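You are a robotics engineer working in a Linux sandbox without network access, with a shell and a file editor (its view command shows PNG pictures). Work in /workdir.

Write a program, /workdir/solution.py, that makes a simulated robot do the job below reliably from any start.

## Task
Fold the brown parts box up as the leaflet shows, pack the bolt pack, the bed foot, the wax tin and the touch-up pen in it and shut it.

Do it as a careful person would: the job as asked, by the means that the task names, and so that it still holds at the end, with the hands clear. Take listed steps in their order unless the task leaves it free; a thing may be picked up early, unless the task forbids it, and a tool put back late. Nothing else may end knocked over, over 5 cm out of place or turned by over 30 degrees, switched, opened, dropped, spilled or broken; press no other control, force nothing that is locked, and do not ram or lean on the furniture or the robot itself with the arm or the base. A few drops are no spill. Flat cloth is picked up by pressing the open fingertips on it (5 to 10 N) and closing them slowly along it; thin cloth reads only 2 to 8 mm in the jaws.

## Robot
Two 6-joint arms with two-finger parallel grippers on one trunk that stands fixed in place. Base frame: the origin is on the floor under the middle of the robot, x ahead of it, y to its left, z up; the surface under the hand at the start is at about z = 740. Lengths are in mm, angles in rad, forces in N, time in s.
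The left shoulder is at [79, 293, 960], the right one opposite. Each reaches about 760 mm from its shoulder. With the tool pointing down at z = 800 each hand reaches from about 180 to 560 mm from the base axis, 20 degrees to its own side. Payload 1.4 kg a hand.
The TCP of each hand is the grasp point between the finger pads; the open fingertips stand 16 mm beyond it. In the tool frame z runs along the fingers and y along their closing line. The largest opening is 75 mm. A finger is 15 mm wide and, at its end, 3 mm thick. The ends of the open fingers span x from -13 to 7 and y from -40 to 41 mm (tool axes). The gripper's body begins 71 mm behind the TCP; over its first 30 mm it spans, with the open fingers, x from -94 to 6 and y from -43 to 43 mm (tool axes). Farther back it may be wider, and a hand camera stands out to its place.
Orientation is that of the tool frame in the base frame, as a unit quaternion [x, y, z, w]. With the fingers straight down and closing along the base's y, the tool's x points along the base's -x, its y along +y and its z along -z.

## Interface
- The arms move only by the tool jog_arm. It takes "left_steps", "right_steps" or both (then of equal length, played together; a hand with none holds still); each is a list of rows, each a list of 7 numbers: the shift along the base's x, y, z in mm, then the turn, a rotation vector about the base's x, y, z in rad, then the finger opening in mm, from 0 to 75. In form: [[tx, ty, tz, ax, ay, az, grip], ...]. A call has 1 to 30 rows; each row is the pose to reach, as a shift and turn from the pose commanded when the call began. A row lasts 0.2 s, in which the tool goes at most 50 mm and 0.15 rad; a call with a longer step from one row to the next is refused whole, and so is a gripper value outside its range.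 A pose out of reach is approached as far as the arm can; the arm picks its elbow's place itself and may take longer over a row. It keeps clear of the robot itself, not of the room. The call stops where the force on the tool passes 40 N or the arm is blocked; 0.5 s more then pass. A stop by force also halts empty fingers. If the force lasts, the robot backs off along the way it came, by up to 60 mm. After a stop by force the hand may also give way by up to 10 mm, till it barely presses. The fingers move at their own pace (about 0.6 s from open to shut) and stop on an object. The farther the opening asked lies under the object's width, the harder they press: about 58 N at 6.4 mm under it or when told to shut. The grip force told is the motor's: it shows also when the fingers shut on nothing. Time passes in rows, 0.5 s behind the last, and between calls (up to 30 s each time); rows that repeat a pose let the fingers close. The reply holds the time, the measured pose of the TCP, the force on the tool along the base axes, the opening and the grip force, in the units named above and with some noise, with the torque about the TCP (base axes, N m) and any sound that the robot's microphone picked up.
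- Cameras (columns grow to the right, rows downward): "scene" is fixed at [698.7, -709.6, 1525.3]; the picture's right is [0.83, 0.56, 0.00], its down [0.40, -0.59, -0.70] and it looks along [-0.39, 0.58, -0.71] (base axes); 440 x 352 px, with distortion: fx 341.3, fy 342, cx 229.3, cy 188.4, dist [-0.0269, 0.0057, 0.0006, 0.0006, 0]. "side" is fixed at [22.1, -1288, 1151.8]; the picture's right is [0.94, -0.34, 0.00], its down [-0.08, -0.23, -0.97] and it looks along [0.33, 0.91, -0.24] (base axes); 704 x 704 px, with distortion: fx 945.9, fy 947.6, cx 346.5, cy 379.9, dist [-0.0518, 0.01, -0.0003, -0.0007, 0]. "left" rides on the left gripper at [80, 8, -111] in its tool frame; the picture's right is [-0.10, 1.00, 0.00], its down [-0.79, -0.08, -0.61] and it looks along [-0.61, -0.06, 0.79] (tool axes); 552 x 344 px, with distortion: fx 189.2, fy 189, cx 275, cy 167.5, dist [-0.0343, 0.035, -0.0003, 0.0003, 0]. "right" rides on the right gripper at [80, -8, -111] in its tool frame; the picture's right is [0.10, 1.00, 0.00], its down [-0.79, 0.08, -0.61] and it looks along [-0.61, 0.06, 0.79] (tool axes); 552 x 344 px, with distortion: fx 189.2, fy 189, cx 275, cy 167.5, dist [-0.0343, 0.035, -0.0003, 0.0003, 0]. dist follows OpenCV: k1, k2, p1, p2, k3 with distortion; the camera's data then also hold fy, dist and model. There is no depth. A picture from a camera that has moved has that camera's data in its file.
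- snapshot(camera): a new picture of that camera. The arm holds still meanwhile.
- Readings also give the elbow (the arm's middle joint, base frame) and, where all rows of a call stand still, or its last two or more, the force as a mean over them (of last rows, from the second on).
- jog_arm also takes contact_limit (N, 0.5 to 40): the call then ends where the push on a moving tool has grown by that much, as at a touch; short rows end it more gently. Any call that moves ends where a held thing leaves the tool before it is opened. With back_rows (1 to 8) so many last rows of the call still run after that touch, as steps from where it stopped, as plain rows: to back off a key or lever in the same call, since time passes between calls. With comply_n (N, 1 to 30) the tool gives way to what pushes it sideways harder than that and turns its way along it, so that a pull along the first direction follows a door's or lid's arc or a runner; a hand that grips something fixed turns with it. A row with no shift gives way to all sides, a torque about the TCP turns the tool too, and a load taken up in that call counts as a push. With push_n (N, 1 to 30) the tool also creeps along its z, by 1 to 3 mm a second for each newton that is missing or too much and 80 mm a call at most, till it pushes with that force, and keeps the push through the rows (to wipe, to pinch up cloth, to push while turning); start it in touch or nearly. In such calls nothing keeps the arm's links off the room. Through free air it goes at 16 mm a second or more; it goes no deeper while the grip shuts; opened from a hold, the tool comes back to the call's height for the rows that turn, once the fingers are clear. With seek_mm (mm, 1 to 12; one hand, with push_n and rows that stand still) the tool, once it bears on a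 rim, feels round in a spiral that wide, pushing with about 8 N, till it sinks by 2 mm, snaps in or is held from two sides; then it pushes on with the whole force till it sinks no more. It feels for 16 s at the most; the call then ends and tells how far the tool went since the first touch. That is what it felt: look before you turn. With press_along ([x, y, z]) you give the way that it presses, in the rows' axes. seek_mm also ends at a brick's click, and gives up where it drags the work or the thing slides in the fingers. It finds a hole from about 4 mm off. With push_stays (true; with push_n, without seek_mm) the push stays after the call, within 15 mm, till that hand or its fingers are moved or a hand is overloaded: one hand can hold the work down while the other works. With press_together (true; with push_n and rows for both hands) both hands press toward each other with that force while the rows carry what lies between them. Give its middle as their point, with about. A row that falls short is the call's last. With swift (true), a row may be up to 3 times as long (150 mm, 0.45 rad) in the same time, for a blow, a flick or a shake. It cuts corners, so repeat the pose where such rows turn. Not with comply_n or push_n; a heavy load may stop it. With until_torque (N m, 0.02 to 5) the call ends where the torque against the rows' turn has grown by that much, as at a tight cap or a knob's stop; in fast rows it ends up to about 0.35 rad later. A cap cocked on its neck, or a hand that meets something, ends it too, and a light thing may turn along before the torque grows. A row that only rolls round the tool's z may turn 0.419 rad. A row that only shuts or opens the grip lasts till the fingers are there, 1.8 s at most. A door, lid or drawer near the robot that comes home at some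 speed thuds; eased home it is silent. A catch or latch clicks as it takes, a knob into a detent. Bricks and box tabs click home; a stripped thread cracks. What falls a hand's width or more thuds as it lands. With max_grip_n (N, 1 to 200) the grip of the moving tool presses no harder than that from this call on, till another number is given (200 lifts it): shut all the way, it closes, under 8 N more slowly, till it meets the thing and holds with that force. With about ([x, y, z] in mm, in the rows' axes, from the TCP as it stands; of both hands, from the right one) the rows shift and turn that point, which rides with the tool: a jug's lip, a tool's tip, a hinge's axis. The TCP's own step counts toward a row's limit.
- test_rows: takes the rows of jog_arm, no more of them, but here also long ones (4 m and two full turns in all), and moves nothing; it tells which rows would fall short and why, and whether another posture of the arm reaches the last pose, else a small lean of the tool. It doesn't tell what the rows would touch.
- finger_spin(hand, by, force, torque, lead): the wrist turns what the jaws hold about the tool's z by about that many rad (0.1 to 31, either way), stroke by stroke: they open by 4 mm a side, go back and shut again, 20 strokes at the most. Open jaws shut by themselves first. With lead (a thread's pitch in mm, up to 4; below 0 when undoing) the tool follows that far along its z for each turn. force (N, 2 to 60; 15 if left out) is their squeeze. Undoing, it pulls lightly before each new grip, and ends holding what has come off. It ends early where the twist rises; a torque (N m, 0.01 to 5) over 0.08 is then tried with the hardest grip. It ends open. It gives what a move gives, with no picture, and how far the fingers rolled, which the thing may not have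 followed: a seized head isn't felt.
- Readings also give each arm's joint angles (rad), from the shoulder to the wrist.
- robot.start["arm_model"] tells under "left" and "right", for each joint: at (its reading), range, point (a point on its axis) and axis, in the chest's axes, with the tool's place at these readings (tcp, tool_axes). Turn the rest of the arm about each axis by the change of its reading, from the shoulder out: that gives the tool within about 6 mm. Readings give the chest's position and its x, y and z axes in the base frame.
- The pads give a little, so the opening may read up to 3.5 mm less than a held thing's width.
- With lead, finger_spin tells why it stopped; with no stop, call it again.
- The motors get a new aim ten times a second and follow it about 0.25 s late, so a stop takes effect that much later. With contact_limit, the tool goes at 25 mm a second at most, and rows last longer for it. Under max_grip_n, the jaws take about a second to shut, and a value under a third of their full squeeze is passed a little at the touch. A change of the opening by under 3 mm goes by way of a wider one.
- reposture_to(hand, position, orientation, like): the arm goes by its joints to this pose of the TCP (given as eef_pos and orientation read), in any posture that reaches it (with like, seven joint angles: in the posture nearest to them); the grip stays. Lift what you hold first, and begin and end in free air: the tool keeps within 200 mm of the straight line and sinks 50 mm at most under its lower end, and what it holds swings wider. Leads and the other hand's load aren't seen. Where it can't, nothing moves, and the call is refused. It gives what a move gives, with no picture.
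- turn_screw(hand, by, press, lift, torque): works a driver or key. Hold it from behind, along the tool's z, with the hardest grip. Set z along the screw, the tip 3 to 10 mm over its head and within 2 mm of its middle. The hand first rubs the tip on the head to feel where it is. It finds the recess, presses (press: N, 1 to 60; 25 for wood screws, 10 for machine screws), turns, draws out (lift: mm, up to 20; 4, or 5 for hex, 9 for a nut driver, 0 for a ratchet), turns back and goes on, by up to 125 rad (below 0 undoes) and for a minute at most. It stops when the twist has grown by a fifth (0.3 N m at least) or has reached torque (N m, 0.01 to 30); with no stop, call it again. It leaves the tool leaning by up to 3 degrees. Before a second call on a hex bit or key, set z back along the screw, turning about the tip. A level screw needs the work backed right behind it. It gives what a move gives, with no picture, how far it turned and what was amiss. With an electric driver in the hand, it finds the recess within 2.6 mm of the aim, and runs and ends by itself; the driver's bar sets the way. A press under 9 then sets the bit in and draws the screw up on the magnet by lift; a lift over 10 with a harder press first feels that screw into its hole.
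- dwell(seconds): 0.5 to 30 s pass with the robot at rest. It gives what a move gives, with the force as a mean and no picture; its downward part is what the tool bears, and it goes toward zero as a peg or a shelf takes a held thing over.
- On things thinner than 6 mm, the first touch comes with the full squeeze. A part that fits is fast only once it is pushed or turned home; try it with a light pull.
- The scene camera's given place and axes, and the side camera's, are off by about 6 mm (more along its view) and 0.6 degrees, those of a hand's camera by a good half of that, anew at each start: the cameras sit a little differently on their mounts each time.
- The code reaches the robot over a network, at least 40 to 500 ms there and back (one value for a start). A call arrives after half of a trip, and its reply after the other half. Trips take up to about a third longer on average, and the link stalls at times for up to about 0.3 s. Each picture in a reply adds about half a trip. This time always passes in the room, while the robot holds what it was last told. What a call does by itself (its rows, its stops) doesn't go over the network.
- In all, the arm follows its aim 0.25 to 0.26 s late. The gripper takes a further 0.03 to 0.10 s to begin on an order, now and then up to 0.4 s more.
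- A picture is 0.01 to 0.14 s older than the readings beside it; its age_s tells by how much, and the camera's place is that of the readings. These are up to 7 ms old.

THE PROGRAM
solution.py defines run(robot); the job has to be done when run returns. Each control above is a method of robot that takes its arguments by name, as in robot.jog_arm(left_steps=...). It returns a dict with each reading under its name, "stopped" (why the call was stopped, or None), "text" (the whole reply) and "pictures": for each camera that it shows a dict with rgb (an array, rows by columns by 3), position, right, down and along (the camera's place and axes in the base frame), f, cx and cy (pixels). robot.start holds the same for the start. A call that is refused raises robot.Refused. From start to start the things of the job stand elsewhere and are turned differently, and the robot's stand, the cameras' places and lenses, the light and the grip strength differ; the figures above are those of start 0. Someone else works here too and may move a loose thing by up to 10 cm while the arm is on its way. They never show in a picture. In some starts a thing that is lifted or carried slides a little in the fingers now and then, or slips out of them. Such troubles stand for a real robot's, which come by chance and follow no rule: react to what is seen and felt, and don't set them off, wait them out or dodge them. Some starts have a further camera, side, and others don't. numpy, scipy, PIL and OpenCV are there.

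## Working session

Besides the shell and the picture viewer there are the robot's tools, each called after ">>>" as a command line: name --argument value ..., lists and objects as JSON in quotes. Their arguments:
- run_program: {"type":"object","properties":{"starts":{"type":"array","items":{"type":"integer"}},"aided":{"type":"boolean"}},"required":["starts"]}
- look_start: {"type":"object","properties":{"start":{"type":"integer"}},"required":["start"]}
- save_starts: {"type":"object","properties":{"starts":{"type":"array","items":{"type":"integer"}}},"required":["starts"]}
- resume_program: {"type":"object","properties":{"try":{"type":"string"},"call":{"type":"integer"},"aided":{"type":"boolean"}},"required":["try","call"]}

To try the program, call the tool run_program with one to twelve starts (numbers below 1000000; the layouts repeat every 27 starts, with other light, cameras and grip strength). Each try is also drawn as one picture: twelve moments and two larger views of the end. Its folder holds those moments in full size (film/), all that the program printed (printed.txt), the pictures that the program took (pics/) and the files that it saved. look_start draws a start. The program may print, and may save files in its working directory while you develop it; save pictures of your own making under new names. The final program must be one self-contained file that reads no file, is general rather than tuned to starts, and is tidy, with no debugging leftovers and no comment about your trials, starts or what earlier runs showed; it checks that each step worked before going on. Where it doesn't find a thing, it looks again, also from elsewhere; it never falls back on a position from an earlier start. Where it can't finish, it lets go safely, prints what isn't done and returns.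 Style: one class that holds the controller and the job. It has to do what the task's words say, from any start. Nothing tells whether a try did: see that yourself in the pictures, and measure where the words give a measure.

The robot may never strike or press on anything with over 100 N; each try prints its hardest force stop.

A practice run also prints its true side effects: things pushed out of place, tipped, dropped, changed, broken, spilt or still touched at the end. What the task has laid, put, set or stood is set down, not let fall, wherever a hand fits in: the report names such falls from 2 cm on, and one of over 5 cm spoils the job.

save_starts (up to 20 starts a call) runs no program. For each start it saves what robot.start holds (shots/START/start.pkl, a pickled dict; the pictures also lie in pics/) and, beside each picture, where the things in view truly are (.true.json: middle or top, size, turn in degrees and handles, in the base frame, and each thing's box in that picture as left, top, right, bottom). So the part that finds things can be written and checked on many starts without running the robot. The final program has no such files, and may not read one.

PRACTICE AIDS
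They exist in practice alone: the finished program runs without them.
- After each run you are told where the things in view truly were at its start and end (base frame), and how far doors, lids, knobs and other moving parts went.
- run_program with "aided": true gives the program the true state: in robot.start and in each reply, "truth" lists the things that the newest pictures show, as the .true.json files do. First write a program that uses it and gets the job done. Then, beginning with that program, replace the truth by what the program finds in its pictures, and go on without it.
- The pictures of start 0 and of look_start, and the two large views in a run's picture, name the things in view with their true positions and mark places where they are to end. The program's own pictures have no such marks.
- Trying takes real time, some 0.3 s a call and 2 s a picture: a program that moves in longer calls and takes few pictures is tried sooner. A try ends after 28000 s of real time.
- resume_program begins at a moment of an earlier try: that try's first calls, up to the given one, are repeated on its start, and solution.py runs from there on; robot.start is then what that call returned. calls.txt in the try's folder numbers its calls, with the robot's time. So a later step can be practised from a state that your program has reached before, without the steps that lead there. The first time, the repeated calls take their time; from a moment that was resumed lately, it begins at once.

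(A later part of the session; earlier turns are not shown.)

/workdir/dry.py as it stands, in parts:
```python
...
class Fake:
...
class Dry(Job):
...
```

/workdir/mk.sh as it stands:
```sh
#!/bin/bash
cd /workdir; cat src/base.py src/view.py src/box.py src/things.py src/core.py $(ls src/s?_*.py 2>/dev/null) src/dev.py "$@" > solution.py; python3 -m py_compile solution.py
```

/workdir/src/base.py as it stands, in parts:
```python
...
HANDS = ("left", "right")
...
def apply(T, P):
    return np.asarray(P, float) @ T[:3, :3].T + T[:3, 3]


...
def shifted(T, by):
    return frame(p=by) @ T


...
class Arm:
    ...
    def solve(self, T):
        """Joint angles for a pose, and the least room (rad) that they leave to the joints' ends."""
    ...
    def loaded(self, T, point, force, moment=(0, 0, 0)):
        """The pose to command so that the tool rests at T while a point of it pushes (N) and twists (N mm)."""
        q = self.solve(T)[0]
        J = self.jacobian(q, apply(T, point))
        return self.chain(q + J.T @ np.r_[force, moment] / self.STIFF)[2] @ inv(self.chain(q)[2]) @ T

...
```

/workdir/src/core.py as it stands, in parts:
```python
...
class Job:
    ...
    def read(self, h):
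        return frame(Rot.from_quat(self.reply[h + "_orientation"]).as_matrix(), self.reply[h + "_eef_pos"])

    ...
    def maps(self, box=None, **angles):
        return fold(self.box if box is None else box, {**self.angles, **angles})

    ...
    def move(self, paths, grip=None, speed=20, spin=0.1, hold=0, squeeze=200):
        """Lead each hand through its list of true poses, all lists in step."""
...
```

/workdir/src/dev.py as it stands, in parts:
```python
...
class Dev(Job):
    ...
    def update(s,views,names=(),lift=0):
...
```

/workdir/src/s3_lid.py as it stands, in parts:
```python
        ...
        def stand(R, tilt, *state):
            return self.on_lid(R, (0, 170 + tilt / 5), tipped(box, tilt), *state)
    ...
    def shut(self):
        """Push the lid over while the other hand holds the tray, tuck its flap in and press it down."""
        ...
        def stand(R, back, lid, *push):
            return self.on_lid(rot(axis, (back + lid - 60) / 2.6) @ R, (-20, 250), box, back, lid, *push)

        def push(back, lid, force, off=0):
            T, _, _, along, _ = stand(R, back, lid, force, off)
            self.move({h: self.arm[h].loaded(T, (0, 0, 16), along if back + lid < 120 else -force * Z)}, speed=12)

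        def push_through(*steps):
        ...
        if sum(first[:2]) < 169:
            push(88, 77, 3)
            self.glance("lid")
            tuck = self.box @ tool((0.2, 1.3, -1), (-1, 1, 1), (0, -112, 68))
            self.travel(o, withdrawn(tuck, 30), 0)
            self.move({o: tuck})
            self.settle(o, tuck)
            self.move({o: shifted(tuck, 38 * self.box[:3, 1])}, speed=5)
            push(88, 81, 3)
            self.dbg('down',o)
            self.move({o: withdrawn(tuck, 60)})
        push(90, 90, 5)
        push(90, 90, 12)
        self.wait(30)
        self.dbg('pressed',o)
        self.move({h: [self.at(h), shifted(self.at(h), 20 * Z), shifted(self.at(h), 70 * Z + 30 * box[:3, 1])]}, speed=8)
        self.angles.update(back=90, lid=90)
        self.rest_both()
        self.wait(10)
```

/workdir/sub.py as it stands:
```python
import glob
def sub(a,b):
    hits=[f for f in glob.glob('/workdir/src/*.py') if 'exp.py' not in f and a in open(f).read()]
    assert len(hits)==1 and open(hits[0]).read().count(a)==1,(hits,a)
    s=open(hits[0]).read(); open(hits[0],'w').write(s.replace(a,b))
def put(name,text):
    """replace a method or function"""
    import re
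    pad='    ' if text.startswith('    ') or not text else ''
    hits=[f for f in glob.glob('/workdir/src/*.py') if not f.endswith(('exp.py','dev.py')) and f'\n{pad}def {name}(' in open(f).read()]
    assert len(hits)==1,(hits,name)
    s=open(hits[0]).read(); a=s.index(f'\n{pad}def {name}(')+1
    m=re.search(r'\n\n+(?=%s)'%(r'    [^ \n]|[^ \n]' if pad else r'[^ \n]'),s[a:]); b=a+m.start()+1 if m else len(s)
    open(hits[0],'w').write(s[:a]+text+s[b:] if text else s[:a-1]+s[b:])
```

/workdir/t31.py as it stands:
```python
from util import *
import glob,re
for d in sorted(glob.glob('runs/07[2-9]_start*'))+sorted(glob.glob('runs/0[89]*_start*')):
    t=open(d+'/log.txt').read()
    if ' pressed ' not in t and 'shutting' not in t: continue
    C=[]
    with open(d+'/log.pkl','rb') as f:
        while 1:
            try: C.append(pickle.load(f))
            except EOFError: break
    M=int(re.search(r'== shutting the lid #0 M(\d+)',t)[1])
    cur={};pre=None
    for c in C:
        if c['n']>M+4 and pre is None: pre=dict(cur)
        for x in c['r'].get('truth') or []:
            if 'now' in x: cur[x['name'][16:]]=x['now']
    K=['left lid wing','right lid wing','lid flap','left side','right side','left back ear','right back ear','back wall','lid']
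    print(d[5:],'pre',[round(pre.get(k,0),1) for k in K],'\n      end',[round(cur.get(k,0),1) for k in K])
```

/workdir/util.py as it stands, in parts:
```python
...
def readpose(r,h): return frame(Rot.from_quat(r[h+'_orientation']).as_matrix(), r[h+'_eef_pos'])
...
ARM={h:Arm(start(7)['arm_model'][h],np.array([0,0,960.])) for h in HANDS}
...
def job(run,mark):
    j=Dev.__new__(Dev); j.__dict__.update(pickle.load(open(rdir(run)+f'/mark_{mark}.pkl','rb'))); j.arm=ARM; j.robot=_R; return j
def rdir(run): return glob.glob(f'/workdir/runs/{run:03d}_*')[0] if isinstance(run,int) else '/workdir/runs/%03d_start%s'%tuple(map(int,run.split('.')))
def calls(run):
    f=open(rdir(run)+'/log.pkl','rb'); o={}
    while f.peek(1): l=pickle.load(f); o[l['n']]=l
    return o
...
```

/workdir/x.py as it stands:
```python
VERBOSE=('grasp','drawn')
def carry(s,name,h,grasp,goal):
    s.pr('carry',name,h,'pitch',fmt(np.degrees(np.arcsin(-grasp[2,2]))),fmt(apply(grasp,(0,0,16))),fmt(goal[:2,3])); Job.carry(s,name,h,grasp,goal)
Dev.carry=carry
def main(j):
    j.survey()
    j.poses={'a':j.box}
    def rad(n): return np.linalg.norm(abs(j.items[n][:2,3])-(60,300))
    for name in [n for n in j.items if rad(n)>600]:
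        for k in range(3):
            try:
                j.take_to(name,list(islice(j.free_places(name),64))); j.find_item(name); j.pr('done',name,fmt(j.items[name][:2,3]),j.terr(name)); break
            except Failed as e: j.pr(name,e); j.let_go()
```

```bash
cd /workdir && python3 t31.py 2>&1 | tail -24; cat > t35.py <<'E'
from util import *
import re
for run in sys.argv[1:]:
    d=rdir(run); t=open(d+'/log.txt').read(); M=int(re.search(r'(\d+) down ',t)[1]); print(run)
    for c in calls(run):
        c=c if isinstance(c,dict) else calls(run)[c]
        if c['n']<M-6: continue
        T={x['name'][16:]:x for x in c['r'].get('truth') or [] if 'now' in x}
        if c['name']=='snapshot' and c['kw']['camera']=='side': continue
        print(c['n'],c['name'][:4],c['r'].get('time_s'),' '.join(f"{k[0]+k[-4:]}={T[k]['now']:.1f}" for k in ['back wall','lid','lid flap','left lid wing','right lid wing','left back ear','right back ear','left side','right side','front wall'] if k in T))
E
python3 t35.py 78.123 78.109 | cut -c1-170
```

```text
072_start76 pre [84.6, 87.4, 99.1, 88.8, 88.8, 90.1, 84.8, 39.1, 11.1] 
      end [88.0, 88.0, 99.5, 89.5, 89.5, 90.0, 90.0, 90.3, 91.9]
073_start60 pre [87.0, 94.2, 87.8, 89.1, 89.4, 85.0, 89.1, 38.1, -0.6] 
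      end [87.9, 94.2, 88.8, 89.5, 89.5, 90.0, 89.4, 87.4, 90.4]
073_start74 pre [86.0, 87.4, 87.1, 88.9, 88.9, 89.2, 88.4, 37.9, -1.1] 
      end [88.0, 88.0, 88.7, 89.5, 89.5, 90.0, 89.8, 90.5, 91.6]
078_start109 pre [90.9, 87.2, 87.8, 89.2, 89.9, 89.4, 89.9, 38.9, 3.1] 
      end [90.9, 88.0, 88.7, 89.5, 89.9, 90.0, 90.0, 90.5, 91.6]
078_start115 pre [85.8, 88.1, 86.3, 88.7, 89.6, 89.7, 85.6, 38.7, -0.7] 
      end [85.8, 88.1, 86.3, 88.7, 89.6, 89.7, 85.6, 38.7, -0.7]
078_start118 pre [89.7, 87.4, 87.8, 88.8, 90.3, 89.8, 86.2, 35.5, 5.8] 
      end [89.5, 87.2, 87.7, 88.8, 90.3, 89.6, 86.2, 35.5, 5.5]
078_start120 pre [89.9, 87.4, 88.3, 89.6, 89.0, 89.4, 84.9, 38.5, -1.2] 
      end [89.8, 87.9, 88.9, 89.5, 89.5, 89.4, 89.7, 87.3, 90.4]
078_start123 pre [86.8, 87.8, 89.7, 88.8, 88.8, 89.1, 84.5, 38.2, -0.7] 
      end [87.9, 88.0, 89.2, 89.6, 89.6, 89.4, 90.0, 87.3, 89.9]
078_start127 pre [91.2, 87.6, 84.6, 88.9, 88.9, 89.4, 84.8, 38.8, 6.2] 
      end [91.1, 88.0, 88.5, 89.5, 89.5, 89.4, 89.5, 87.4, 90.8]
78.123
1006 snap None bwall=90.5 llid=75.4 lflap=89.7 lwing=87.4 rwing=87.8 l ear=90.1 r ear=90.0 lside=88.8
1007 jog_ 1514.8 bwall=90.5 llid=75.4 lflap=89.7 lwing=87.4 l ear=90.1 lside=88.8 fwall=89.5
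1008 jog_ 1515.8 bwall=90.5 llid=75.4 lflap=89.7 lwing=87.4 l ear=90.1 lside=88.8 fwall=89.5
1009 jog_ 1516.8 bwall=90.5 llid=75.4 lflap=89.7 lwing=87.3 l ear=90.1 lside=88.8 fwall=89.5
1010 jog_ 1518.9 bwall=87.3 llid=81.2 lflap=120.9 lwing=87.4 l ear=89.4 lside=88.8 fwall=89.5
1011 jog_ 1519.7 bwall=87.4 llid=84.3 lflap=128.4 lwing=87.5 l ear=89.4 lside=88.8 fwall=89.5
1012 snap None bwall=87.5 llid=84.3 lflap=128.4 lwing=87.5 rwing=87.8 l ear=89.4 lside=88.8 fwall=89.5
1013 jog_ 1521.5 bwall=87.5 llid=88.5 lflap=90.2 lwing=87.7 rwing=87.8 l ear=89.6 lside=88.8 fwall=89.5
1014 jog_ 1522.6 bwall=90.6 llid=91.5 lflap=90.1 lwing=88.0 rwing=88.0 l ear=93.5 lside=89.5 fwall=89.5
1015 jog_ 1524.1 bwall=90.6 llid=91.5 lflap=90.1 lwing=88.0 rwing=88.0 l ear=93.5 lside=89.6 fwall=89.5
1016 dwel 1554.7 bwall=90.6 llid=91.5 lflap=89.2 lwing=88.0 rwing=88.0 l ear=93.5 lside=89.6 fwall=89.5
1017 snap None bwall=90.6 llid=91.5 lflap=89.2 lwing=88.0 rwing=88.0 l ear=93.5 lside=89.6 rside=89.6 fwall=89.5
1018 jog_ 1559.5 bwall=87.3 llid=89.9 lflap=89.2 lwing=87.9 rwing=88.0 l ear=89.4 lside=89.6 rside=89.6 fwall=89.5
1019 jog_ 1566.1 bwall=87.3 llid=89.9 lflap=89.2 lwing=87.9 rwing=88.0 l ear=89.4 lside=89.6 rside=89.6 fwall=89.5
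1020 jog_ 1567.6 bwall=87.3 llid=89.9 lflap=89.2 lwing=87.9 rwing=88.0 l ear=89.4 lside=89.6 rside=89.6 fwall=89.5
1021 jog_ 1573.5 bwall=87.3 llid=89.9 lflap=89.2 lwing=87.9 rwing=88.0 l ear=89.4 lside=89.6 rside=89.6 fwall=89.5
1022 dwel 1584.0 bwall=87.3 llid=89.9 lflap=89.2 lwing=87.9 rwing=88.0 l ear=89.4 lside=89.6 rside=89.6 fwall=89.5
1023 snap None bwall=87.3 llid=89.9 lflap=89.2 lwing=87.9 rwing=88.0 l ear=89.4 lside=89.6 rside=89.6 fwall=89.5
1025 snap None bwall=87.3 llid=89.9 lflap=89.2 lwing=87.9 rwing=88.0 lside=89.6 rside=89.6 fwall=89.5
1026 snap None bwall=87.3 llid=89.9 lflap=89.2 lwing=87.9 rwing=88.0 lside=89.6 rside=89.6 fwall=89.5
78.109
885 jog_ 1450.4 bwall=90.5 llid=75.7 lflap=87.4 lwing=90.9 rwing=87.9 l ear=90.1 r ear=90.0 lside=89.2 fwall=89.5
886 jog_ 1451.2 bwall=90.5 llid=75.7 lflap=87.4 lwing=90.9 rwing=87.9 l ear=90.1 r ear=90.0 lside=89.2 fwall=89.5
887 jog_ 1452.1 bwall=90.5 llid=75.7 lflap=87.3 lwing=90.9 rwing=87.9 l ear=90.1 r ear=90.0 lside=89.2 fwall=89.5
888 jog_ 1452.9 bwall=90.5 llid=75.7 lflap=87.3 lwing=90.9 rwing=87.9 l ear=90.1 r ear=90.0 lside=89.2 fwall=89.5
889 jog_ 1455.1 bwall=90.2 llid=76.0 lflap=120.9 lwing=90.9 rwing=87.9 l ear=89.7 r ear=90.0 lside=89.2 fwall=89.5
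890 jog_ 1455.9 bwall=90.4 llid=78.6 lflap=128.1 lwing=90.9 rwing=87.9 l ear=89.9 r ear=90.0 lside=89.2 fwall=89.5
891 snap None bwall=90.4 llid=78.6 lflap=128.1 lwing=90.9 rwing=87.9 l ear=89.9 lside=89.2 rside=89.9 fwall=89.5
892 jog_ 1457.7 bwall=90.5 llid=78.7 lflap=96.1 lwing=90.9 rwing=87.9 l ear=90.0 lside=89.2 rside=89.9 fwall=89.5
893 jog_ 1459.0 bwall=90.5 llid=91.6 lflap=89.2 lwing=90.9 rwing=88.0 l ear=90.0 lside=89.4 rside=89.9 fwall=89.5
894 jog_ 1460.2 bwall=90.5 llid=91.6 lflap=89.1 lwing=90.9 rwing=88.0 l ear=90.0 lside=89.4 rside=89.9 fwall=89.5
895 dwel 1490.8 bwall=90.5 llid=91.6 lflap=88.8 lwing=90.9 rwing=88.0 l ear=90.0 lside=89.5 rside=89.9 fwall=89.5
896 snap None bwall=90.5 llid=91.6 lflap=88.8 lwing=90.9 rwing=88.0 l ear=90.0 lside=89.5 rside=89.9 fwall=89.5
897 jog_ 1495.2 bwall=90.5 llid=91.6 lflap=88.7 lwing=90.9 rwing=88.0 l ear=90.0 lside=89.5 rside=89.9 fwall=89.5
898 jog_ 1501.9 bwall=90.5 llid=91.6 lflap=88.7 lwing=90.9 rwing=88.0 l ear=90.0 lside=89.5 rside=89.9 fwall=89.5
899 jog_ 1502.9 bwall=90.5 llid=91.6 lflap=88.7 lwing=90.9 rwing=88.0 l ear=90.0 lside=89.5 rside=89.9 fwall=89.5
900 jog_ 1508.6 bwall=90.5 llid=91.6 lflap=88.7 lwing=90.9 rwing=88.0 l ear=90.0 lside=89.5 rside=89.9 fwall=89.5
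901 dwel 1519.2 bwall=90.5 llid=91.6 lflap=88.7 lwing=90.9 rwing=88.0 l ear=90.0 lside=89.5 rside=89.9 fwall=89.5
902 snap None bwall=90.5 llid=91.6 lflap=88.7 lwing=90.9 rwing=88.0 l ear=90.0 lside=89.5 rside=89.9 fwall=89.5
904 snap None bwall=90.5 llid=91.6 lwing=90.9 rwing=88.0 lside=89.5 rside=89.9 fwall=89.5
905 snap None bwall=90.5 llid=91.6 lwing=90.9 rwing=88.0 lside=89.5 rside=89.9 fwall=89.5
```

```bash
cd /workdir && python3 - <<'E'
import sys; sys.path.insert(0,'/workdir')
from sub import *
sub('''        def push(back, lid, force, off=0):
            T, _, _, along, _ = stand(R, back, lid, force, off)
            self.move({h: self.arm[h].loaded(T, (0, 0, 16), along if back + lid < 120 else -force * Z)}, speed=12)
''','''        def push(back, lid, force, off=0, rub=0):
            T, _, _, along, _ = stand(R, back, lid, force, off)
            T = shifted(T, rub * self.maps(box, back=back, lid=lid)["lid"][:3, 1])
            self.move({h: self.arm[h].loaded(T, (0, 0, 16), along if back + lid < 120 else -force * Z)}, speed=12)
''')
sub('''            push(88, 81, 3)
''','''            push(88, 80, 3, rub=12)  # rubbing towards the front keeps the back wall upright
''')
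sub('''        push(90, 90, 5)
        push(90, 90, 12)
''','''            push(90, 79, 3, rub=22)
        push(90, 90, 5, rub=30)
        push(90, 90, 12, rub=32)
''')
E
cat > t36.py <<'E'
from dry import *
for run,mark in (('78.115',947),('78.118',871)):
    j0=job(run,mark); j=Dry.__new__(Dry); j.__dict__.update(j0.__dict__); j.robot=Fake(j.reply); j.robot.j=j; j.out=[]; j.what=''; j.loud=True; j.robot.thick=8
    for h in HANDS: j.robot.T[h]=j.aim[h]
    t=time.time()
    try: j.shut(); print('ok',j.robot.warn)
    except Failed as e: print(run,repr(e))
    print(time.time()-t)
E
python3 t36.py; ./mk.sh x.py
```

```text
stance left 13 z 0.1,-0.9,-0.5 cam -0.6,-0.4,0.7
ok set()
1.7375452518463135
stance left 13 z 0.1,-0.9,-0.5 cam -0.8,-0.4,0.4
ok set()
10.974647521972656
```

>>> run_program --starts '[8,10,23,35,37,77]' --aided true

```text
start 8: the program ran to its end; ended at 217 s after 132 calls; force stops 0; side effects: none; picture: runs/082_start8/film.png
truly, at the start (base frame, mm): brown parts box middle [503.0, -5.0, 741.0], turned 27.0 degrees; bolt pack middle [776.0, -351.0, 751.0], turned 103.0 degrees; brown parts box inside top [503.0, -4.0, 743.0], turned 27.0 degrees; bed foot middle [409.0, -373.0, 751.0], turned 28.0 degrees; wax tin middle [696.0, 442.0, 750.0], turned -170.0 degrees; touch-up pen middle [588.0, 345.0, 749.0], turned 97.0 degrees; brown parts box lid middle [395.0, 208.0, 741.0], turned to -0.0 degrees (shut 90.0, open 0.0); brown parts box left lid wing middle [298.0, 163.0, 741.0], turned to 0.0 degrees (shut 90.0, open 0.0); brown parts box back wall middle [448.0, 104.0, 741.0], turned to -0.0 degrees (shut 90.0, open 0.0); brown parts box left back ear middle [344.0, 50.0, 741.0], turned to 0.0 degrees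 (shut 90.0, open 0.0); brown parts box lid flap middle [344.0, 308.0, 741.0], turned to 0.0 degrees (shut 90.0, open 0.0); brown parts box right lid wing middle [489.0, 260.0, 741.0], turned to 0.0 degrees (shut 90.0, open 0.0); brown parts box right back ear middle [553.0, 156.0, 741.0], turned to 0.0 degrees (shut 90.0, open 0.0); brown parts box left side middle [399.0, -58.0, 741.0], turned to 0.0 degrees (shut 90.0, open 0.0); brown parts box left front ear middle [455.0, -168.0, 741.0], turned to -0.0 degrees (shut 90.0, open 0.0); brown parts box right side middle [608.0, 48.0, 741.0], turned to 0.0 degrees (shut 90.0, open 0.0)
truly, at the end (base frame, mm): brown parts box middle [503.0, -5.0, 741.0], turned 27.0 degrees; bolt pack middle [519.0, -312.0, 751.0], turned 140.0 degrees; brown parts box inside top [503.0, -4.0, 743.0], turned 27.0 degrees; bed foot middle [409.0, -373.0, 751.0], turned 28.0 degrees; wax tin middle [518.0, 411.0, 750.0], turned 139.0 degrees; touch-up pen middle [588.0, 345.0, 749.0], turned 97.0 degrees; brown parts box left front ear middle [455.0, -168.0, 741.0], turned to -0.0 degrees (shut 90.0, open 0.0); brown parts box right lid wing middle [489.0, 260.0, 741.0], turned to 0.0 degrees (shut 90.0, open 0.0); brown parts box inner wall middle [585.0, -165.0, 741.0], turned to -0.0 degrees (shut 90.0, open 0.0); brown parts box wall top middle [572.0, -140.0, 741.0], turned to -0.0 degrees (shut 90.0, open 0.0); brown parts box front wall middle [559.0, -114.0, 741.0], turned to -0.0 degrees (shut 90.0, open 0.0); brown parts box lid flap middle [344.0, 308.0, 741.0], turned to 0.0 degrees (shut 90.0, open 0.0); brown parts box left side middle [399.0, -58.0, 741.0], turned to 0.0 degrees (shut 90.0, open 0.0); brown parts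 box lid middle [395.0, 208.0, 741.0], turned to -0.0 degrees (shut 90.0, open 0.0); brown parts box right back ear middle [553.0, 156.0, 741.0], turned to 0.0 degrees (shut 90.0, open 0.0); brown parts box right front ear middle [663.0, -62.0, 741.0], turned to -0.0 degrees (shut 90.0, open 0.0)
truly, parts that move: brown parts box lid turns from 90 (shut) to 0 (open) degrees: -0 at the start, -0 to -0 on the way, -0 at the end; brown parts box left lid wing turns from 90 (shut) to 0 (open) degrees: 0 at the start, 0 to 0 on the way, 0 at the end; brown parts box back wall turns from 90 (shut) to 0 (open) degrees: -0 at the start, -0 to -0 on the way, -0 at the end; brown parts box left back ear turns from 90 (shut) to 0 (open) degrees: 0 at the start, 0 to 0 on the way, 0 at the end; brown parts box lid flap turns from 90 (shut) to 0 (open) degrees: 0 at the start, 0 to 0 on the way, 0 at the end; brown parts box right lid wing turns from 90 (shut) to 0 (open) degrees: 0 at the start, 0 to 0 on the way, 0 at the end; brown parts box right back ear turns from 90 (shut) to 0 (open) degrees: 0 at the start, 0 to 0 on the way, 0 at the end; brown parts box left side turns from 90 (shut) to 0 (open) degrees: 0 at the start, 0 to 0 on the way, 0 at the end

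start 10: the program ran to its end; ended at 134 s after 83 calls; force stops 0; side effects: none; picture: runs/082_start10/film.png
truly, at the start (base frame, mm): brown parts box middle [478.0, -180.0, 741.0], turned -8.0 degrees; bolt pack middle [397.0, -425.0, 751.0], turned 130.0 degrees; brown parts box inside top [479.0, -178.0, 743.0], turned -8.0 degrees; bed foot middle [763.0, -470.0, 751.0], turned -43.0 degrees; wax tin middle [545.0, 379.0, 750.0], turned -124.0 degrees; touch-up pen middle [516.0, 283.0, 749.0], turned 73.0 degrees; brown parts box left lid wing middle [406.0, 75.0, 741.0], turned to 0.0 degrees (shut 90.0, open 0.0); brown parts box left back ear middle [380.0, -43.0, 741.0], turned to 0.0 degrees (shut 90.0, open 0.0); brown parts box lid middle [512.0, 57.0, 741.0], turned to 0.0 degrees (shut 90.0, open 0.0); brown parts box lid flap middle [528.0, 168.0, 741.0], turned to 0.0 degrees (shut 90.0, open 0.0); brown parts box back wall middle [496.0, -59.0, 741.0], turned to -0.0 degrees (shut 90.0, open 0.0); brown parts box left side middle [362.0, -164.0, 741.0], turned to 0.0 degrees (shut 90.0, open 0.0); brown parts box left front ear middle [345.0, -285.0, 741.0], turned to -0.0 degrees (shut 90.0, open 0.0); brown parts box inner wall middle [453.0, -358.0, 741.0], turned to 0.0 degrees (shut 90.0, open 0.0); brown parts box right lid wing middle [619.0, 45.0, 741.0], turned to 0.0 degrees (shut 90.0, open 0.0); brown parts box wall top middle [457.0, -330.0, 741.0], turned to -0.0 degrees (shut 90.0, open 0.0)
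truly, at the end (base frame, mm): brown parts box middle [478.0, -180.0, 741.0], turned -8.0 degrees; bolt pack middle [397.0, -425.0, 751.0], turned 130.0 degrees; brown parts box inside top [479.0, -178.0, 743.0], turned -8.0 degrees; bed foot middle [485.0, -492.0, 751.0], turned -1.0 degrees; wax tin middle [545.0, 379.0, 750.0], turned -124.0 degrees; touch-up pen middle [516.0, 283.0, 749.0], turned 73.0 degrees; brown parts box inner wall middle [453.0, -358.0, 741.0], turned to 0.0 degrees (shut 90.0, open 0.0); brown parts box wall top middle [457.0, -330.0, 741.0], turned to -0.0 degrees (shut 90.0, open 0.0); brown parts box front wall middle [461.0, -301.0, 741.0], turned to -0.0 degrees (shut 90.0, open 0.0); brown parts box right front ear middle [577.0, -318.0, 741.0], turned to -0.0 degrees (shut 90.0, open 0.0); brown parts box left front ear middle [345.0, -285.0, 741.0], turned to -0.0 degrees (shut 90.0, open 0.0); brown parts box left lid wing middle [406.0, 75.0, 741.0], turned to 0.0 degrees (shut 90.0, open 0.0); brown parts box lid flap middle [528.0, 168.0, 741.0], turned to 0.0 degrees (shut 90.0, open 0.0); brown parts box lid middle [512.0, 57.0, 741.0], turned to 0.0 degrees (shut 90.0, open 0.0); brown parts box right side middle [594.0, -196.0, 741.0], turned to 0.0 degrees (shut 90.0, open 0.0); brown parts box left side middle [362.0, -164.0, 741.0], turned to 0.0 degrees (shut 90.0, open 0.0)
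truly, parts that move: brown parts box left lid wing turns from 90 (shut) to 0 (open) degrees: 0 at the start, 0 to 0 on the way, 0 at the end; brown parts box left back ear turns from 90 (shut) to 0 (open) degrees: 0 at the start, 0 to 0 on the way, 0 at the end; brown parts box lid turns from 90 (shut) to 0 (open) degrees: 0 at the start, 0 to 0 on the way, 0 at the end; brown parts box lid flap turns from 90 (shut) to 0 (open) degrees: 0 at the start, 0 to 0 on the way, 0 at the end; brown parts box back wall turns from 90 (shut) to 0 (open) degrees: -0 at the start, -0 to -0 on the way, -0 at the end; brown parts box left side turns from 90 (shut) to 0 (open) degrees: 0 at the start, 0 to 0 on the way, 0 at the end; brown parts box left front ear turns from 90 (shut) to 0 (open) degrees: -0 at the start, -0 to -0 on the way, -0 at the end; brown parts box inner wall turns from 90 (shut) to 0 (open) degrees: 0 at the start, 0 to 0 on the way, 0 at the end

start 23: the program ran to its end; ended at 116 s after 71 calls; force stops 0; side effects: none; picture: runs/082_start23/film.png
truly, at the start (base frame, mm): brown parts box middle [507.0, -58.0, 741.0], turned 2.0 degrees; bolt pack middle [514.0, -434.0, 751.0], turned -30.0 degrees; brown parts box inside top [506.0, -56.0, 743.0], turned 2.0 degrees; bed foot middle [378.0, -322.0, 751.0], turned 94.0 degrees; wax tin middle [778.0, 403.0, 750.0], turned -121.0 degrees; touch-up pen middle [455.0, 452.0, 749.0], turned 62.0 degrees; brown parts box left front ear middle [395.0, -185.0, 741.0], turned to -0.0 degrees (shut 90.0, open 0.0); brown parts box left side middle [389.0, -63.0, 741.0], turned to 0.0 degrees (shut 90.0, open 0.0); brown parts box front wall middle [512.0, -180.0, 741.0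], turned to -0.0 degrees (shut 90.0, open 0.0); brown parts box left back ear middle [384.0, 59.0, 741.0], turned to 0.0 degrees (shut 90.0, open 0.0); brown parts box wall top middle [513.0, -209.0, 741.0], turned to -0.0 degrees (shut 90.0, open 0.0); brown parts box inner wall middle [514.0, -237.0, 741.0], turned to 0.0 degrees (shut 90.0, open 0.0); brown parts box lid flap middle [492.0, 293.0, 741.0], turned to 0.0 degrees (shut 90.0, open 0.0); brown parts box back wall middle [501.0, 64.0, 741.0], turned to -0.0 degrees (shut 90.0, open 0.0); brown parts box left lid wing middle [389.0, 180.0, 741.0], turned to 0.0 degrees (shut 90.0, open 0.0); brown parts box right front ear middle [629.0, -175.0, 741.0], turned to -0.0 degrees (shut 90.0, open 0.0)
truly, at the end (base frame, mm): brown parts box middle [507.0, -58.0, 741.0], turned 2.0 degrees; bolt pack middle [514.0, -434.0, 751.0], turned -30.0 degrees; brown parts box inside top [506.0, -56.0, 743.0], turned 2.0 degrees; bed foot middle [378.0, -322.0, 751.0], turned 94.0 degrees; wax tin middle [603.0, 378.0, 750.0], turned -111.0 degrees; touch-up pen middle [455.0, 452.0, 749.0], turned 62.0 degrees; brown parts box lid flap middle [492.0, 293.0, 741.0], turned to 0.0 degrees (shut 90.0, open 0.0); brown parts box right lid wing middle [603.0, 189.0, 741.0], turned to 0.0 degrees (shut 90.0, open 0.0); brown parts box lid middle [496.0, 181.0, 741.0], turned to 0.0 degrees (shut 90.0, open 0.0); brown parts box left front ear middle [395.0, -185.0, 741.0], turned to -0.0 degrees (shut 90.0, open 0.0); brown parts box inner wall middle [514.0, -237.0, 741.0], turned to 0.0 degrees (shut 90.0, open 0.0); brown parts box wall top middle [513.0, -209.0, 741.0], turned to -0.0 degrees (shut 90.0, open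 0.0); brown parts box front wall middle [512.0, -180.0, 741.0], turned to -0.0 degrees (shut 90.0, open 0.0); brown parts box left lid wing middle [389.0, 180.0, 741.0], turned to 0.0 degrees (shut 90.0, open 0.0); brown parts box left side middle [389.0, -63.0, 741.0], turned to 0.0 degrees (shut 90.0, open 0.0); brown parts box right back ear middle [618.0, 69.0, 741.0], turned to 0.0 degrees (shut 90.0, open 0.0)
truly, parts that move: brown parts box left front ear turns from 90 (shut) to 0 (open) degrees: -0 at the start, -0 to -0 on the way, -0 at the end; brown parts box left side turns from 90 (shut) to 0 (open) degrees: 0 at the start, 0 to 0 on the way, 0 at the end; brown parts box front wall turns from 90 (shut) to 0 (open) degrees: -0 at the start, -0 to -0 on the way, -0 at the end; brown parts box left back ear turns from 90 (shut) to 0 (open) degrees: 0 at the start, 0 to 0 on the way, 0 at the end; brown parts box wall top turns from 90 (shut) to 0 (open) degrees: -0 at the start, -0 to -0 on the way, -0 at the end; brown parts box inner wall turns from 90 (shut) to 0 (open) degrees: 0 at the start, 0 to 0 on the way, 0 at the end; brown parts box lid flap turns from 90 (shut) to 0 (open) degrees: 0 at the start, 0 to 0 on the way, 0 at the end; brown parts box back wall turns from 90 (shut) to 0 (open) degrees: -0 at the start, -0 to -0 on the way, -0 at the end

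start 35: the program ran to its end; ended at 172 s after 110 calls; force stops 0; side effects: none; picture: runs/082_start35/film.png
truly, at the start (base frame, mm): brown parts box middle [503.0, -5.0, 741.0], turned 27.0 degrees; bolt pack middle [776.0, -351.0, 751.0], turned 103.0 degrees; brown parts box inside top [503.0, -4.0, 743.0], turned 27.0 degrees; bed foot middle [409.0, -373.0, 751.0], turned 28.0 degrees; wax tin middle [696.0, 442.0, 750.0], turned -170.0 degrees; touch-up pen middle [588.0, 345.0, 749.0], turned 97.0 degrees; brown parts box left side middle [399.0, -58.0, 741.0], turned to 0.0 degrees (shut 90.0, open 0.0); brown parts box left front ear middle [455.0, -168.0, 741.0], turned to -0.0 degrees (shut 90.0, open 0.0); brown parts box left back ear middle [344.0, 50.0, 741.0], turned to 0.0 degrees (shut 90.0, open 0.0); brown parts box lid flap middle [344.0, 308.0, 741.0], turned to 0.0 degrees (shut 90.0, open 0.0); brown parts box front wall middle [559.0, -114.0, 741.0], turned to -0.0 degrees (shut 90.0, open 0.0); brown parts box back wall middle [448.0, 104.0, 741.0], turned to -0.0 degrees (shut 90.0, open 0.0); brown parts box wall top middle [572.0, -140.0, 741.0], turned to -0.0 degrees (shut 90.0, open 0.0); brown parts box inner wall middle [585.0, -165.0, 741.0], turned to -0.0 degrees (shut 90.0, open 0.0); brown parts box left lid wing middle [298.0, 163.0, 741.0], turned to 0.0 degrees (shut 90.0, open 0.0); brown parts box right lid wing middle [489.0, 260.0, 741.0], turned to 0.0 degrees (shut 90.0, open 0.0)
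truly, at the end (base frame, mm): brown parts box middle [503.0, -5.0, 741.0], turned 27.0 degrees; bolt pack middle [526.0, -312.0, 751.0], turned -175.0 degrees; brown parts box inside top [503.0, -4.0, 743.0], turned 27.0 degrees; bed foot middle [409.0, -373.0, 751.0], turned 28.0 degrees; wax tin middle [511.0, 415.0, 750.0], turned 128.0 degrees; touch-up pen middle [588.0, 345.0, 749.0], turned 97.0 degrees; brown parts box left front ear middle [455.0, -168.0, 741.0], turned to -0.0 degrees (shut 90.0, open 0.0); brown parts box right lid wing middle [489.0, 260.0, 741.0], turned to 0.0 degrees (shut 90.0, open 0.0); brown parts box lid flap middle [344.0, 308.0, 741.0], turned to 0.0 degrees (shut 90.0, open 0.0); brown parts box inner wall middle [585.0, -165.0, 741.0], turned to -0.0 degrees (shut 90.0, open 0.0); brown parts box wall top middle [572.0, -140.0, 741.0], turned to -0.0 degrees (shut 90.0, open 0.0); brown parts box front wall middle [559.0, -114.0, 741.0], turned to -0.0 degrees (shut 90.0, open 0.0); brown parts box lid middle [395.0, 208.0, 741.0], turned to -0.0 degrees (shut 90.0, open 0.0); brown parts box left side middle [399.0, -58.0, 741.0], turned to 0.0 degrees (shut 90.0, open 0.0); brown parts box right back ear middle [553.0, 156.0, 741.0], turned to 0.0 degrees (shut 90.0, open 0.0); brown parts box back wall middle [448.0, 104.0, 741.0], turned to -0.0 degrees (shut 90.0, open 0.0)
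truly, parts that move: brown parts box left side turns from 90 (shut) to 0 (open) degrees: 0 at the start, 0 to 0 on the way, 0 at the end; brown parts box left front ear turns from 90 (shut) to 0 (open) degrees: -0 at the start, -0 to -0 on the way, -0 at the end; brown parts box left back ear turns from 90 (shut) to 0 (open) degrees: 0 at the start, 0 to 0 on the way, 0 at the end; brown parts box lid flap turns from 90 (shut) to 0 (open) degrees: 0 at the start, 0 to 0 on the way, 0 at the end; brown parts box front wall turns from 90 (shut) to 0 (open) degrees: -0 at the start, -0 to -0 on the way, -0 at the end; brown parts box back wall turns from 90 (shut) to 0 (open) degrees: -0 at the start, -0 to -0 on the way, -0 at the end; brown parts box wall top turns from 90 (shut) to 0 (open) degrees: -0 at the start, -0 to -0 on the way, -0 at the end; brown parts box inner wall turns from 90 (shut) to 0 (open) degrees: -0 at the start, -0 to -0 on the way, -0 at the end

start 37: the program ran to its end; ended at 96 s after 54 calls; force stops 1, the hardest at 40 N; side effects: none; picture: runs/082_start37/film.png
truly, at the start (base frame, mm): brown parts box middle [478.0, -180.0, 741.0], turned -8.0 degrees; bolt pack middle [397.0, -425.0, 751.0], turned 130.0 degrees; brown parts box inside top [479.0, -178.0, 743.0], turned -8.0 degrees; bed foot middle [763.0, -470.0, 751.0], turned -43.0 degrees; wax tin middle [545.0, 379.0, 750.0], turned -124.0 degrees; touch-up pen middle [516.0, 283.0, 749.0], turned 73.0 degrees; brown parts box left front ear middle [345.0, -285.0, 741.0], turned to -0.0 degrees (shut 90.0, open 0.0); brown parts box left side middle [362.0, -164.0, 741.0], turned to 0.0 degrees (shut 90.0, open 0.0); brown parts box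 front wall middle [461.0, -301.0, 741.0], turned to -0.0 degrees (shut 90.0, open 0.0); brown parts box wall top middle [457.0, -330.0, 741.0], turned to -0.0 degrees (shut 90.0, open 0.0); brown parts box inner wall middle [453.0, -358.0, 741.0], turned to 0.0 degrees (shut 90.0, open 0.0); brown parts box left back ear middle [380.0, -43.0, 741.0], turned to 0.0 degrees (shut 90.0, open 0.0); brown parts box back wall middle [496.0, -59.0, 741.0], turned to -0.0 degrees (shut 90.0, open 0.0); brown parts box right front ear middle [577.0, -318.0, 741.0], turned to -0.0 degrees (shut 90.0, open 0.0); brown parts box right side middle [594.0, -196.0, 741.0], turned to 0.0 degrees (shut 90.0, open 0.0); brown parts box lid flap middle [528.0, 168.0, 741.0], turned to 0.0 degrees (shut 90.0, open 0.0)
truly, at the end (base frame, mm): brown parts box middle [478.0, -180.0, 741.0], turned -8.0 degrees; bolt pack middle [397.0, -425.0, 751.0], turned 130.0 degrees; brown parts box inside top [479.0, -178.0, 743.0], turned -8.0 degrees; bed foot middle [772.0, -478.0, 751.0], turned -45.0 degrees; wax tin middle [545.0, 379.0, 750.0], turned -124.0 degrees; touch-up pen middle [516.0, 283.0, 749.0], turned 73.0 degrees; brown parts box right front ear middle [577.0, -318.0, 741.0], turned to -0.0 degrees (shut 90.0, open 0.0); sealed parcel middle [940.0, -594.0, 821.0], turned -94.0 degrees; sealed parcel middle [940.0, -590.0, 767.0], turned -87.0 degrees; brown parts box left lid wing middle [406.0, 75.0, 741.0], turned to 0.0 degrees (shut 90.0, open 0.0); brown parts box lid flap middle [528.0, 168.0, 741.0], turned to 0.0 degrees (shut 90.0, open 0.0); brown parts box inner wall middle [453.0, -358.0, 741.0], turned to 0.0 degrees (shut 90.0, open 0.0); leaflet middle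 [892.0, -201.0, 873.0], turned -85.0 degrees; brown parts box right side middle [594.0, -196.0, 741.0], turned to 0.0 degrees (shut 90.0, open 0.0); brown parts box wall top middle [457.0, -330.0, 741.0], turned to -0.0 degrees (shut 90.0, open 0.0); brown parts box front wall middle [461.0, -301.0, 741.0], turned to -0.0 degrees (shut 90.0, open 0.0)
truly, parts that move: brown parts box left front ear turns from 90 (shut) to 0 (open) degrees: -0 at the start, -0 to -0 on the way, -0 at the end; brown parts box left side turns from 90 (shut) to 0 (open) degrees: 0 at the start, 0 to 0 on the way, 0 at the end; brown parts box front wall turns from 90 (shut) to 0 (open) degrees: -0 at the start, -0 to -0 on the way, -0 at the end; brown parts box wall top turns from 90 (shut) to 0 (open) degrees: -0 at the start, -0 to -0 on the way, -0 at the end; brown parts box inner wall turns from 90 (shut) to 0 (open) degrees: 0 at the start, 0 to 0 on the way, 0 at the end; brown parts box left back ear turns from 90 (shut) to 0 (open) degrees: 0 at the start, 0 to 0 on the way, 0 at the end; brown parts box back wall turns from 90 (shut) to 0 (open) degrees: -0 at the start, -0 to -0 on the way, -0 at the end; brown parts box right front ear turns from 90 (shut) to 0 (open) degrees: -0 at the start, -0 to -0 on the way, -0 at the end

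start 77: the program ran to its end; ended at 151 s after 84 calls; force stops 0; side effects: none; picture: runs/082_start77/film.png
truly, at the start (base frame, mm): brown parts box middle [507.0, -58.0, 741.0], turned 2.0 degrees; bolt pack middle [514.0, -434.0, 751.0], turned -30.0 degrees; brown parts box inside top [506.0, -56.0, 743.0], turned 2.0 degrees; bed foot middle [378.0, -322.0, 751.0], turned 94.0 degrees; wax tin middle [778.0, 403.0, 750.0], turned -121.0 degrees; touch-up pen middle [455.0, 452.0, 749.0], turned 62.0 degrees; brown parts box left front ear middle [395.0, -185.0, 741.0], turned to -0.0 degrees (shut 90.0, open 0.0); brown parts box left side middle [389.0, -63.0, 741.0], turned to 0.0 degrees (shut 90.0, open 0.0); brown parts box front wall middle [512.0, -180.0, 741.0], turned to -0.0 degrees (shut 90.0, open 0.0); brown parts box wall top middle [513.0, -209.0, 741.0], turned to -0.0 degrees (shut 90.0, open 0.0); brown parts box inner wall middle [514.0, -237.0, 741.0], turned to 0.0 degrees (shut 90.0, open 0.0); brown parts box left lid wing middle [389.0, 180.0, 741.0], turned to 0.0 degrees (shut 90.0, open 0.0); brown parts box left back ear middle [384.0, 59.0, 741.0], turned to 0.0 degrees (shut 90.0, open 0.0); brown parts box lid middle [496.0, 181.0, 741.0], turned to 0.0 degrees (shut 90.0, open 0.0); brown parts box back wall middle [501.0, 64.0, 741.0], turned to -0.0 degrees (shut 90.0, open 0.0); brown parts box right front ear middle [629.0, -175.0, 741.0], turned to -0.0 degrees (shut 90.0, open 0.0)
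truly, at the end (base frame, mm): brown parts box middle [507.0, -58.0, 741.0], turned 2.0 degrees; bolt pack middle [514.0, -434.0, 751.0], turned -30.0 degrees; brown parts box inside top [506.0, -56.0, 743.0], turned 2.0 degrees; bed foot middle [378.0, -322.0, 751.0], turned 94.0 degrees; wax tin middle [595.0, 385.0, 750.0], turned 173.0 degrees; touch-up pen middle [455.0, 452.0, 749.0], turned 62.0 degrees; brown parts box lid flap middle [492.0, 293.0, 741.0], turned to 0.0 degrees (shut 90.0, open 0.0); brown parts box left front ear middle [395.0, -185.0, 741.0], turned to -0.0 degrees (shut 90.0, open 0.0); brown parts box right lid wing middle [603.0, 189.0, 741.0], turned to 0.0 degrees (shut 90.0, open 0.0); brown parts box lid middle [496.0, 181.0, 741.0], turned to 0.0 degrees (shut 90.0, open 0.0); brown parts box inner wall middle [514.0, -237.0, 741.0], turned to 0.0 degrees (shut 90.0, open 0.0); brown parts box wall top middle [513.0, -209.0, 741.0], turned to -0.0 degrees (shut 90.0, open 0.0); brown parts box front wall middle [512.0, -180.0, 741.0], turned to -0.0 degrees (shut 90.0, open 0.0); brown parts box left side middle [389.0, -63.0, 741.0], turned to 0.0 degrees (shut 90.0, open 0.0); brown parts box left lid wing middle [389.0, 180.0, 741.0], turned to 0.0 degrees (shut 90.0, open 0.0); brown parts box right front ear middle [629.0, -175.0, 741.0], turned to -0.0 degrees (shut 90.0, open 0.0)
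truly, parts that move: brown parts box left front ear turns from 90 (shut) to 0 (open) degrees: -0 at the start, -0 to -0 on the way, -0 at the end; brown parts box left side turns from 90 (shut) to 0 (open) degrees: 0 at the start, 0 to 0 on the way, 0 at the end; brown parts box front wall turns from 90 (shut) to 0 (open) degrees: -0 at the start, -0 to -0 on the way, -0 at the end; brown parts box wall top turns from 90 (shut) to 0 (open) degrees: -0 at the start, -0 to -0 on the way, -0 at the end; brown parts box inner wall turns from 90 (shut) to 0 (open) degrees: 0 at the start, 0 to 0 on the way, 0 at the end; brown parts box left lid wing turns from 90 (shut) to 0 (open) degrees: 0 at the start, 0 to 0 on the way, 0 at the end; brown parts box left back ear turns from 90 (shut) to 0 (open) degrees: 0 at the start, 0 to 0 on the way, 0 at the end; brown parts box lid turns from 90 (shut) to 0 (open) degrees: 0 at the start, 0 to 0 on the way, 0 at the end
```

```bash
cd /workdir && for s in 8 35 10 37 23 77; do echo "--- $s"; cut -c1-150 runs/082_start$s/log.txt | grep -v ' obs '; done
```

```text
--- 8
item bolt pack 770,-346 err 6,-5,1 z751
draw bolt pack (0, 27, 45) 0
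close bolt pack 2,-12,-1 err 4,7,-0 z751
40 drawn r tip 88,-420,21 g 0.0/39 | dB 5,0,-1,-1 
item bolt pack 766,-351 err 6,0,2 z751
draw bolt pack (0, 29, 45) 0
close bolt pack 3,-2,-1 err 3,2,1 z751
52 drawn r tip 84,-415,16 g 0.0/41 | dB 5,0,-1,-1 
item bolt pack 763,-345 err 5,-5,1 z751
draw bolt pack (0, 29, 45) 0
close bolt pack 3,-8,-1 err 3,3,-0 z751
64 drawn r tip 85,-415,25 g 0.1/41 | dB 5,0,-1,-1 
item bolt pack 743,-357 err 3,6,-0 z751
draw bolt pack (0, 37, 45) 0
close bolt pack -2,1,0 err 5,5,-1 z751
76 drawn r tip 59,-407,21 g 0.0/36 | dB 5,0,-1,-1 
item bolt pack 707,-354 err 4,4,-1 z751
carry bolt pack right pitch 40 23,3,14 510,-310
close bolt pack 1,3,0 err 3,2,-1 z751
90 grasp r tip 23,-381,14 g 45.0/53 | dB 5,0,-1,-1 
done bolt pack 513,-309 err 6,-3,-2 z751
item wax tin 690,445 err 6,-3,-34 z750
carry wax tin left pitch 47 3,-6,12 510,410
close wax tin 0,1,0 err 7,-4,-33 z750
118 grasp l tip 384,311,8 g 50.2/53 | dB 5,0,-1,0 
done wax tin 510,414 err 8,-3,-20 z750
--- 35
item bolt pack 771,-347 err 5,-4,0 z751
draw bolt pack (3, 27, 45) 0
close bolt pack -5,-12,0 err 10,7,1 z751
42 drawn r tip 80,-417,25 g 0.0/37 | dB 4,1,-1,-1 
item bolt pack 746,-363 err 7,9,1 z751
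draw bolt pack (0, 35, 30) 0
close bolt pack -5,6,3 err 11,3,4 z751
54 drawn r tip 58,-409,22 g 0.1/37 | dB 5,1,-1,-1 
item bolt pack 715,-349 err 6,-3,1 z751
carry bolt pack right pitch 40 23,3,14 510,-310
close bolt pack -3,-7,-2 err 8,4,-0 z751
70 grasp r tip 21,-385,9 g 44.8/53 | dB 5,1,-1,-1 
done bolt pack 521,-309 err 5,-3,1 z751
item wax tin 690,439 err 6,3,-37 z750
carry wax tin left pitch 47 3,-6,12 510,410
close wax tin 6,6,0 err 0,-4,-36 z750
97 grasp l tip 392,308,13 g 49.8/53 | dB 4,1,-1,0 
done wax tin 507,414 err 4,1,-7 z750
--- 10
item bed foot 761,-470 err 2,0,-8 z751
draw bed foot (15, 23, 45) 0
close bed foot 3,-6,3 err -1,6,-5 z751
42 drawn r tip 309,-265,5 g 0.0/42 | dB 5,0,0,0 
item bed foot 758,-469 err 2,-1,-4 z751
draw bed foot (15, 25, 45) 0
close bed foot 5,-4,0 err -2,2,-4 z751
54 drawn r tip 319,-264,28 g 0.0/44 | dB 5,0,0,0 
item bed foot 736,-458 err 2,0,3 z751
carry bed foot right pitch 35 1,-7,15 480,-490
close bed foot 5,-3,9 err -2,3,12 z751
71 grasp r tip 307,-245,14 g 48.8/58 | dB 5,0,0,0 
done bed foot 480,-493 err 6,1,1 z751
--- 37
item bed foot 762,-469 err 1,-1,4 z751
draw bed foot (3, 33, 0) 0
close bed foot 8,-8,-21 err -8,7,-17 z751
  !! 39 ['stopped in row 1 (right hand): the force on the tool passed its limit at 40 N (the readings are from after the stop); the commande']
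bed foot a hand met something
item bed foot 771,-476 err 1,-2,9 z751
draw bed foot (12, 33, 0) 0
close bed foot 10,-6,-39 err -10,5,-30 z751
bed foot the bed foot has moved
item bed foot 780,-483 err -8,5,-33 z751
bed foot the bed foot is out of reach
--- 23
item wax tin 774,395 err 4,8,27 z750
draw wax tin (0, 33, 0) 0
close wax tin 3,15,0 err 1,-6,27 z750
43 drawn l tip 251,451,15 g 49.9/9 | dB -3,1,0,0 
item wax tin 748,405 err -2,-6,-24 z750
carry wax tin left pitch 40 -4,-6,14 600,380
close wax tin -4,-2,0 err 2,-4,-23 z750
58 grasp l tip 263,451,15 g 50.2/54 | dB -3,1,0,0 
done wax tin 603,378 err 0,0,22 z750
--- 77
item wax tin 771,392 err 7,11,23 z750
draw wax tin (0, 33, 0) 0
close wax tin 21,19,0 err -13,-8,24 z750
42 drawn l tip 267,449,16 g 50.6/6 | dB -4,-1,0,0 
item wax tin 772,406 err -15,-5,5 z750
draw wax tin (0, 33, 0) 0
close wax tin -2,-3,0 err -12,-2,5 z750
58 drawn l tip 244,444,15 g 51.2/7 | dB -4,-1,0,0 
item wax tin 729,398 err -14,-4,7 z750
carry wax tin left pitch 40 3,-6,14 600,380
close wax tin -6,-1,0 err -8,-4,7 z750
72 grasp l tip 241,445,13 g 50.1/54 | dB -4,-1,0,0 
done wax tin 597,385 err -2,0,-25 z750
```

```bash
cd /workdir && cat > t37.py <<'E'
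from util import *
for run,h,rng in (('82.37','right',range(33,41)),('81.10','right',range(34,43)),('82.10','right',range(35,42)),('82.77','left',range(35,42)),('82.8','right',range(34,40))):
    C=calls(run); C=C if isinstance(C,dict) else {c['n']:c for c in C}; print(run)
    for n in rng:
        c=C[n]; r=c['r']
        if c['name']=='snapshot': continue
        T=readpose(r,h); q,room=ARM[h].solve(T); tip=apply(T,(0,0,16))
        print(n,'q3',r[h+'_joint angles'][3],'room %.3f'%room,'F',r[h+'_wrist_force'],'r %.0f z %.0f p %.0f'%(np.linalg.norm((tip-ARM[h].point[0])[:2]),tip[2]-740,np.degrees(np.arcsin(-T[2,2]))),r[h+'_opening'])
print(ARM['left'].range)
E
python3 t37.py
```

```text
82.37
35 q3 1.042 room 0.410 F [0.0, -0.1, 1.2] r 689 z 123 p 30 75.2
37 q3 0.923 room 0.298 F [-5.1, 1.1, 1.5] r 705 z 48 p 31 75.2
38 q3 0.358 room 0.010 F [-6.1, 1.2, 6.4] r 750 z 73 p 24 75.2
39 q3 0.379 room 0.010 F [-2.3, 0.7, 1.6] r 730 z 18 p 31 48.1
40 q3 0.403 room 0.017 F [-1.6, -0.8, -0.3] r 729 z 18 p 31 68.3
81.10
34 q3 0.508 room 0.043 F [-0.2, 0.7, 2.2] r 728 z 34 p 31 48.1
36 q3 0.744 room 0.167 F [3.0, -1.5, 1.6] r 716 z 34 p 31 48.1
38 q3 0.976 room 0.344 F [7.2, -2.1, -1.2] r 692 z 123 p 31 48.2
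41 q3 0.377 room 0.016 F [-7.5, 1.0, 2.9] r 737 z 63 p 29 48.2
42 q3 0.412 room 0.021 F [8.9, -2.0, -3.4] r 727 z 18 p 32 48.2
82.10
35 q3 1.134 room 0.507 F [-11.0, 3.8, 2.6] r 711 z 125 p 21 75.0
37 q3 0.489 room 0.040 F [-11.4, 3.6, 2.9] r 760 z 66 p 19 0.0
38 q3 0.433 room 0.026 F [-8.4, 2.1, 3.1] r 756 z 50 p 22 0.0
39 q3 0.41 room 0.019 F [6.8, -3.0, -2.5] r 756 z 45 p 22 0.0
40 q3 0.389 room 0.013 F [-27.1, 9.0, 12.0] r 760 z 45 p 19 0.0
41 q3 1.059 room 0.428 F [8.9, -2.5, -1.1] r 708 z 17 p 23 0.0
82.77
35 q3 0.993 room 0.365 F [-9.9, -1.7, 1.1] r 682 z 101 p 34 74.9
37 q3 0.716 room 0.148 F [2.8, -0.3, -0.8] r 711 z 33 p 34 74.9
38 q3 0.679 room 0.125 F [-13.9, -2.9, 2.3] r 712 z 29 p 34 74.9
39 q3 0.347 room 0.008 F [5.6, 1.3, -0.8] r 722 z 9 p 34 74.9
40 q3 0.361 room 0.009 F [-2.0, 0.4, -0.6] r 723 z 9 p 34 50.6
41 q3 0.836 room 0.224 F [9.1, 1.7, 0.3] r 702 z 10 p 34 50.6
82.8
35 q3 1.03 room 0.400 F [-8.6, 0.5, 1.4] r 712 z 118 p 26 75.0
37 q3 0.386 room 0.018 F [-8.6, 0.3, 3.9] r 759 z 69 p 22 0.0
38 q3 0.34 room 0.004 F [-3.8, 1.0, 4.9] r 751 z 32 p 25 0.0
39 q3 1.0 room 0.367 F [11.9, 0.2, -1.0] r 715 z 30 p 25 0.0
[[-2.58  3.02]
 [-1.54  2.06]
 [ 0.03  3.05]
 [-1.54  1.54]
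 [ 0.03  3.11]
 [-2.06  2.06]]
```

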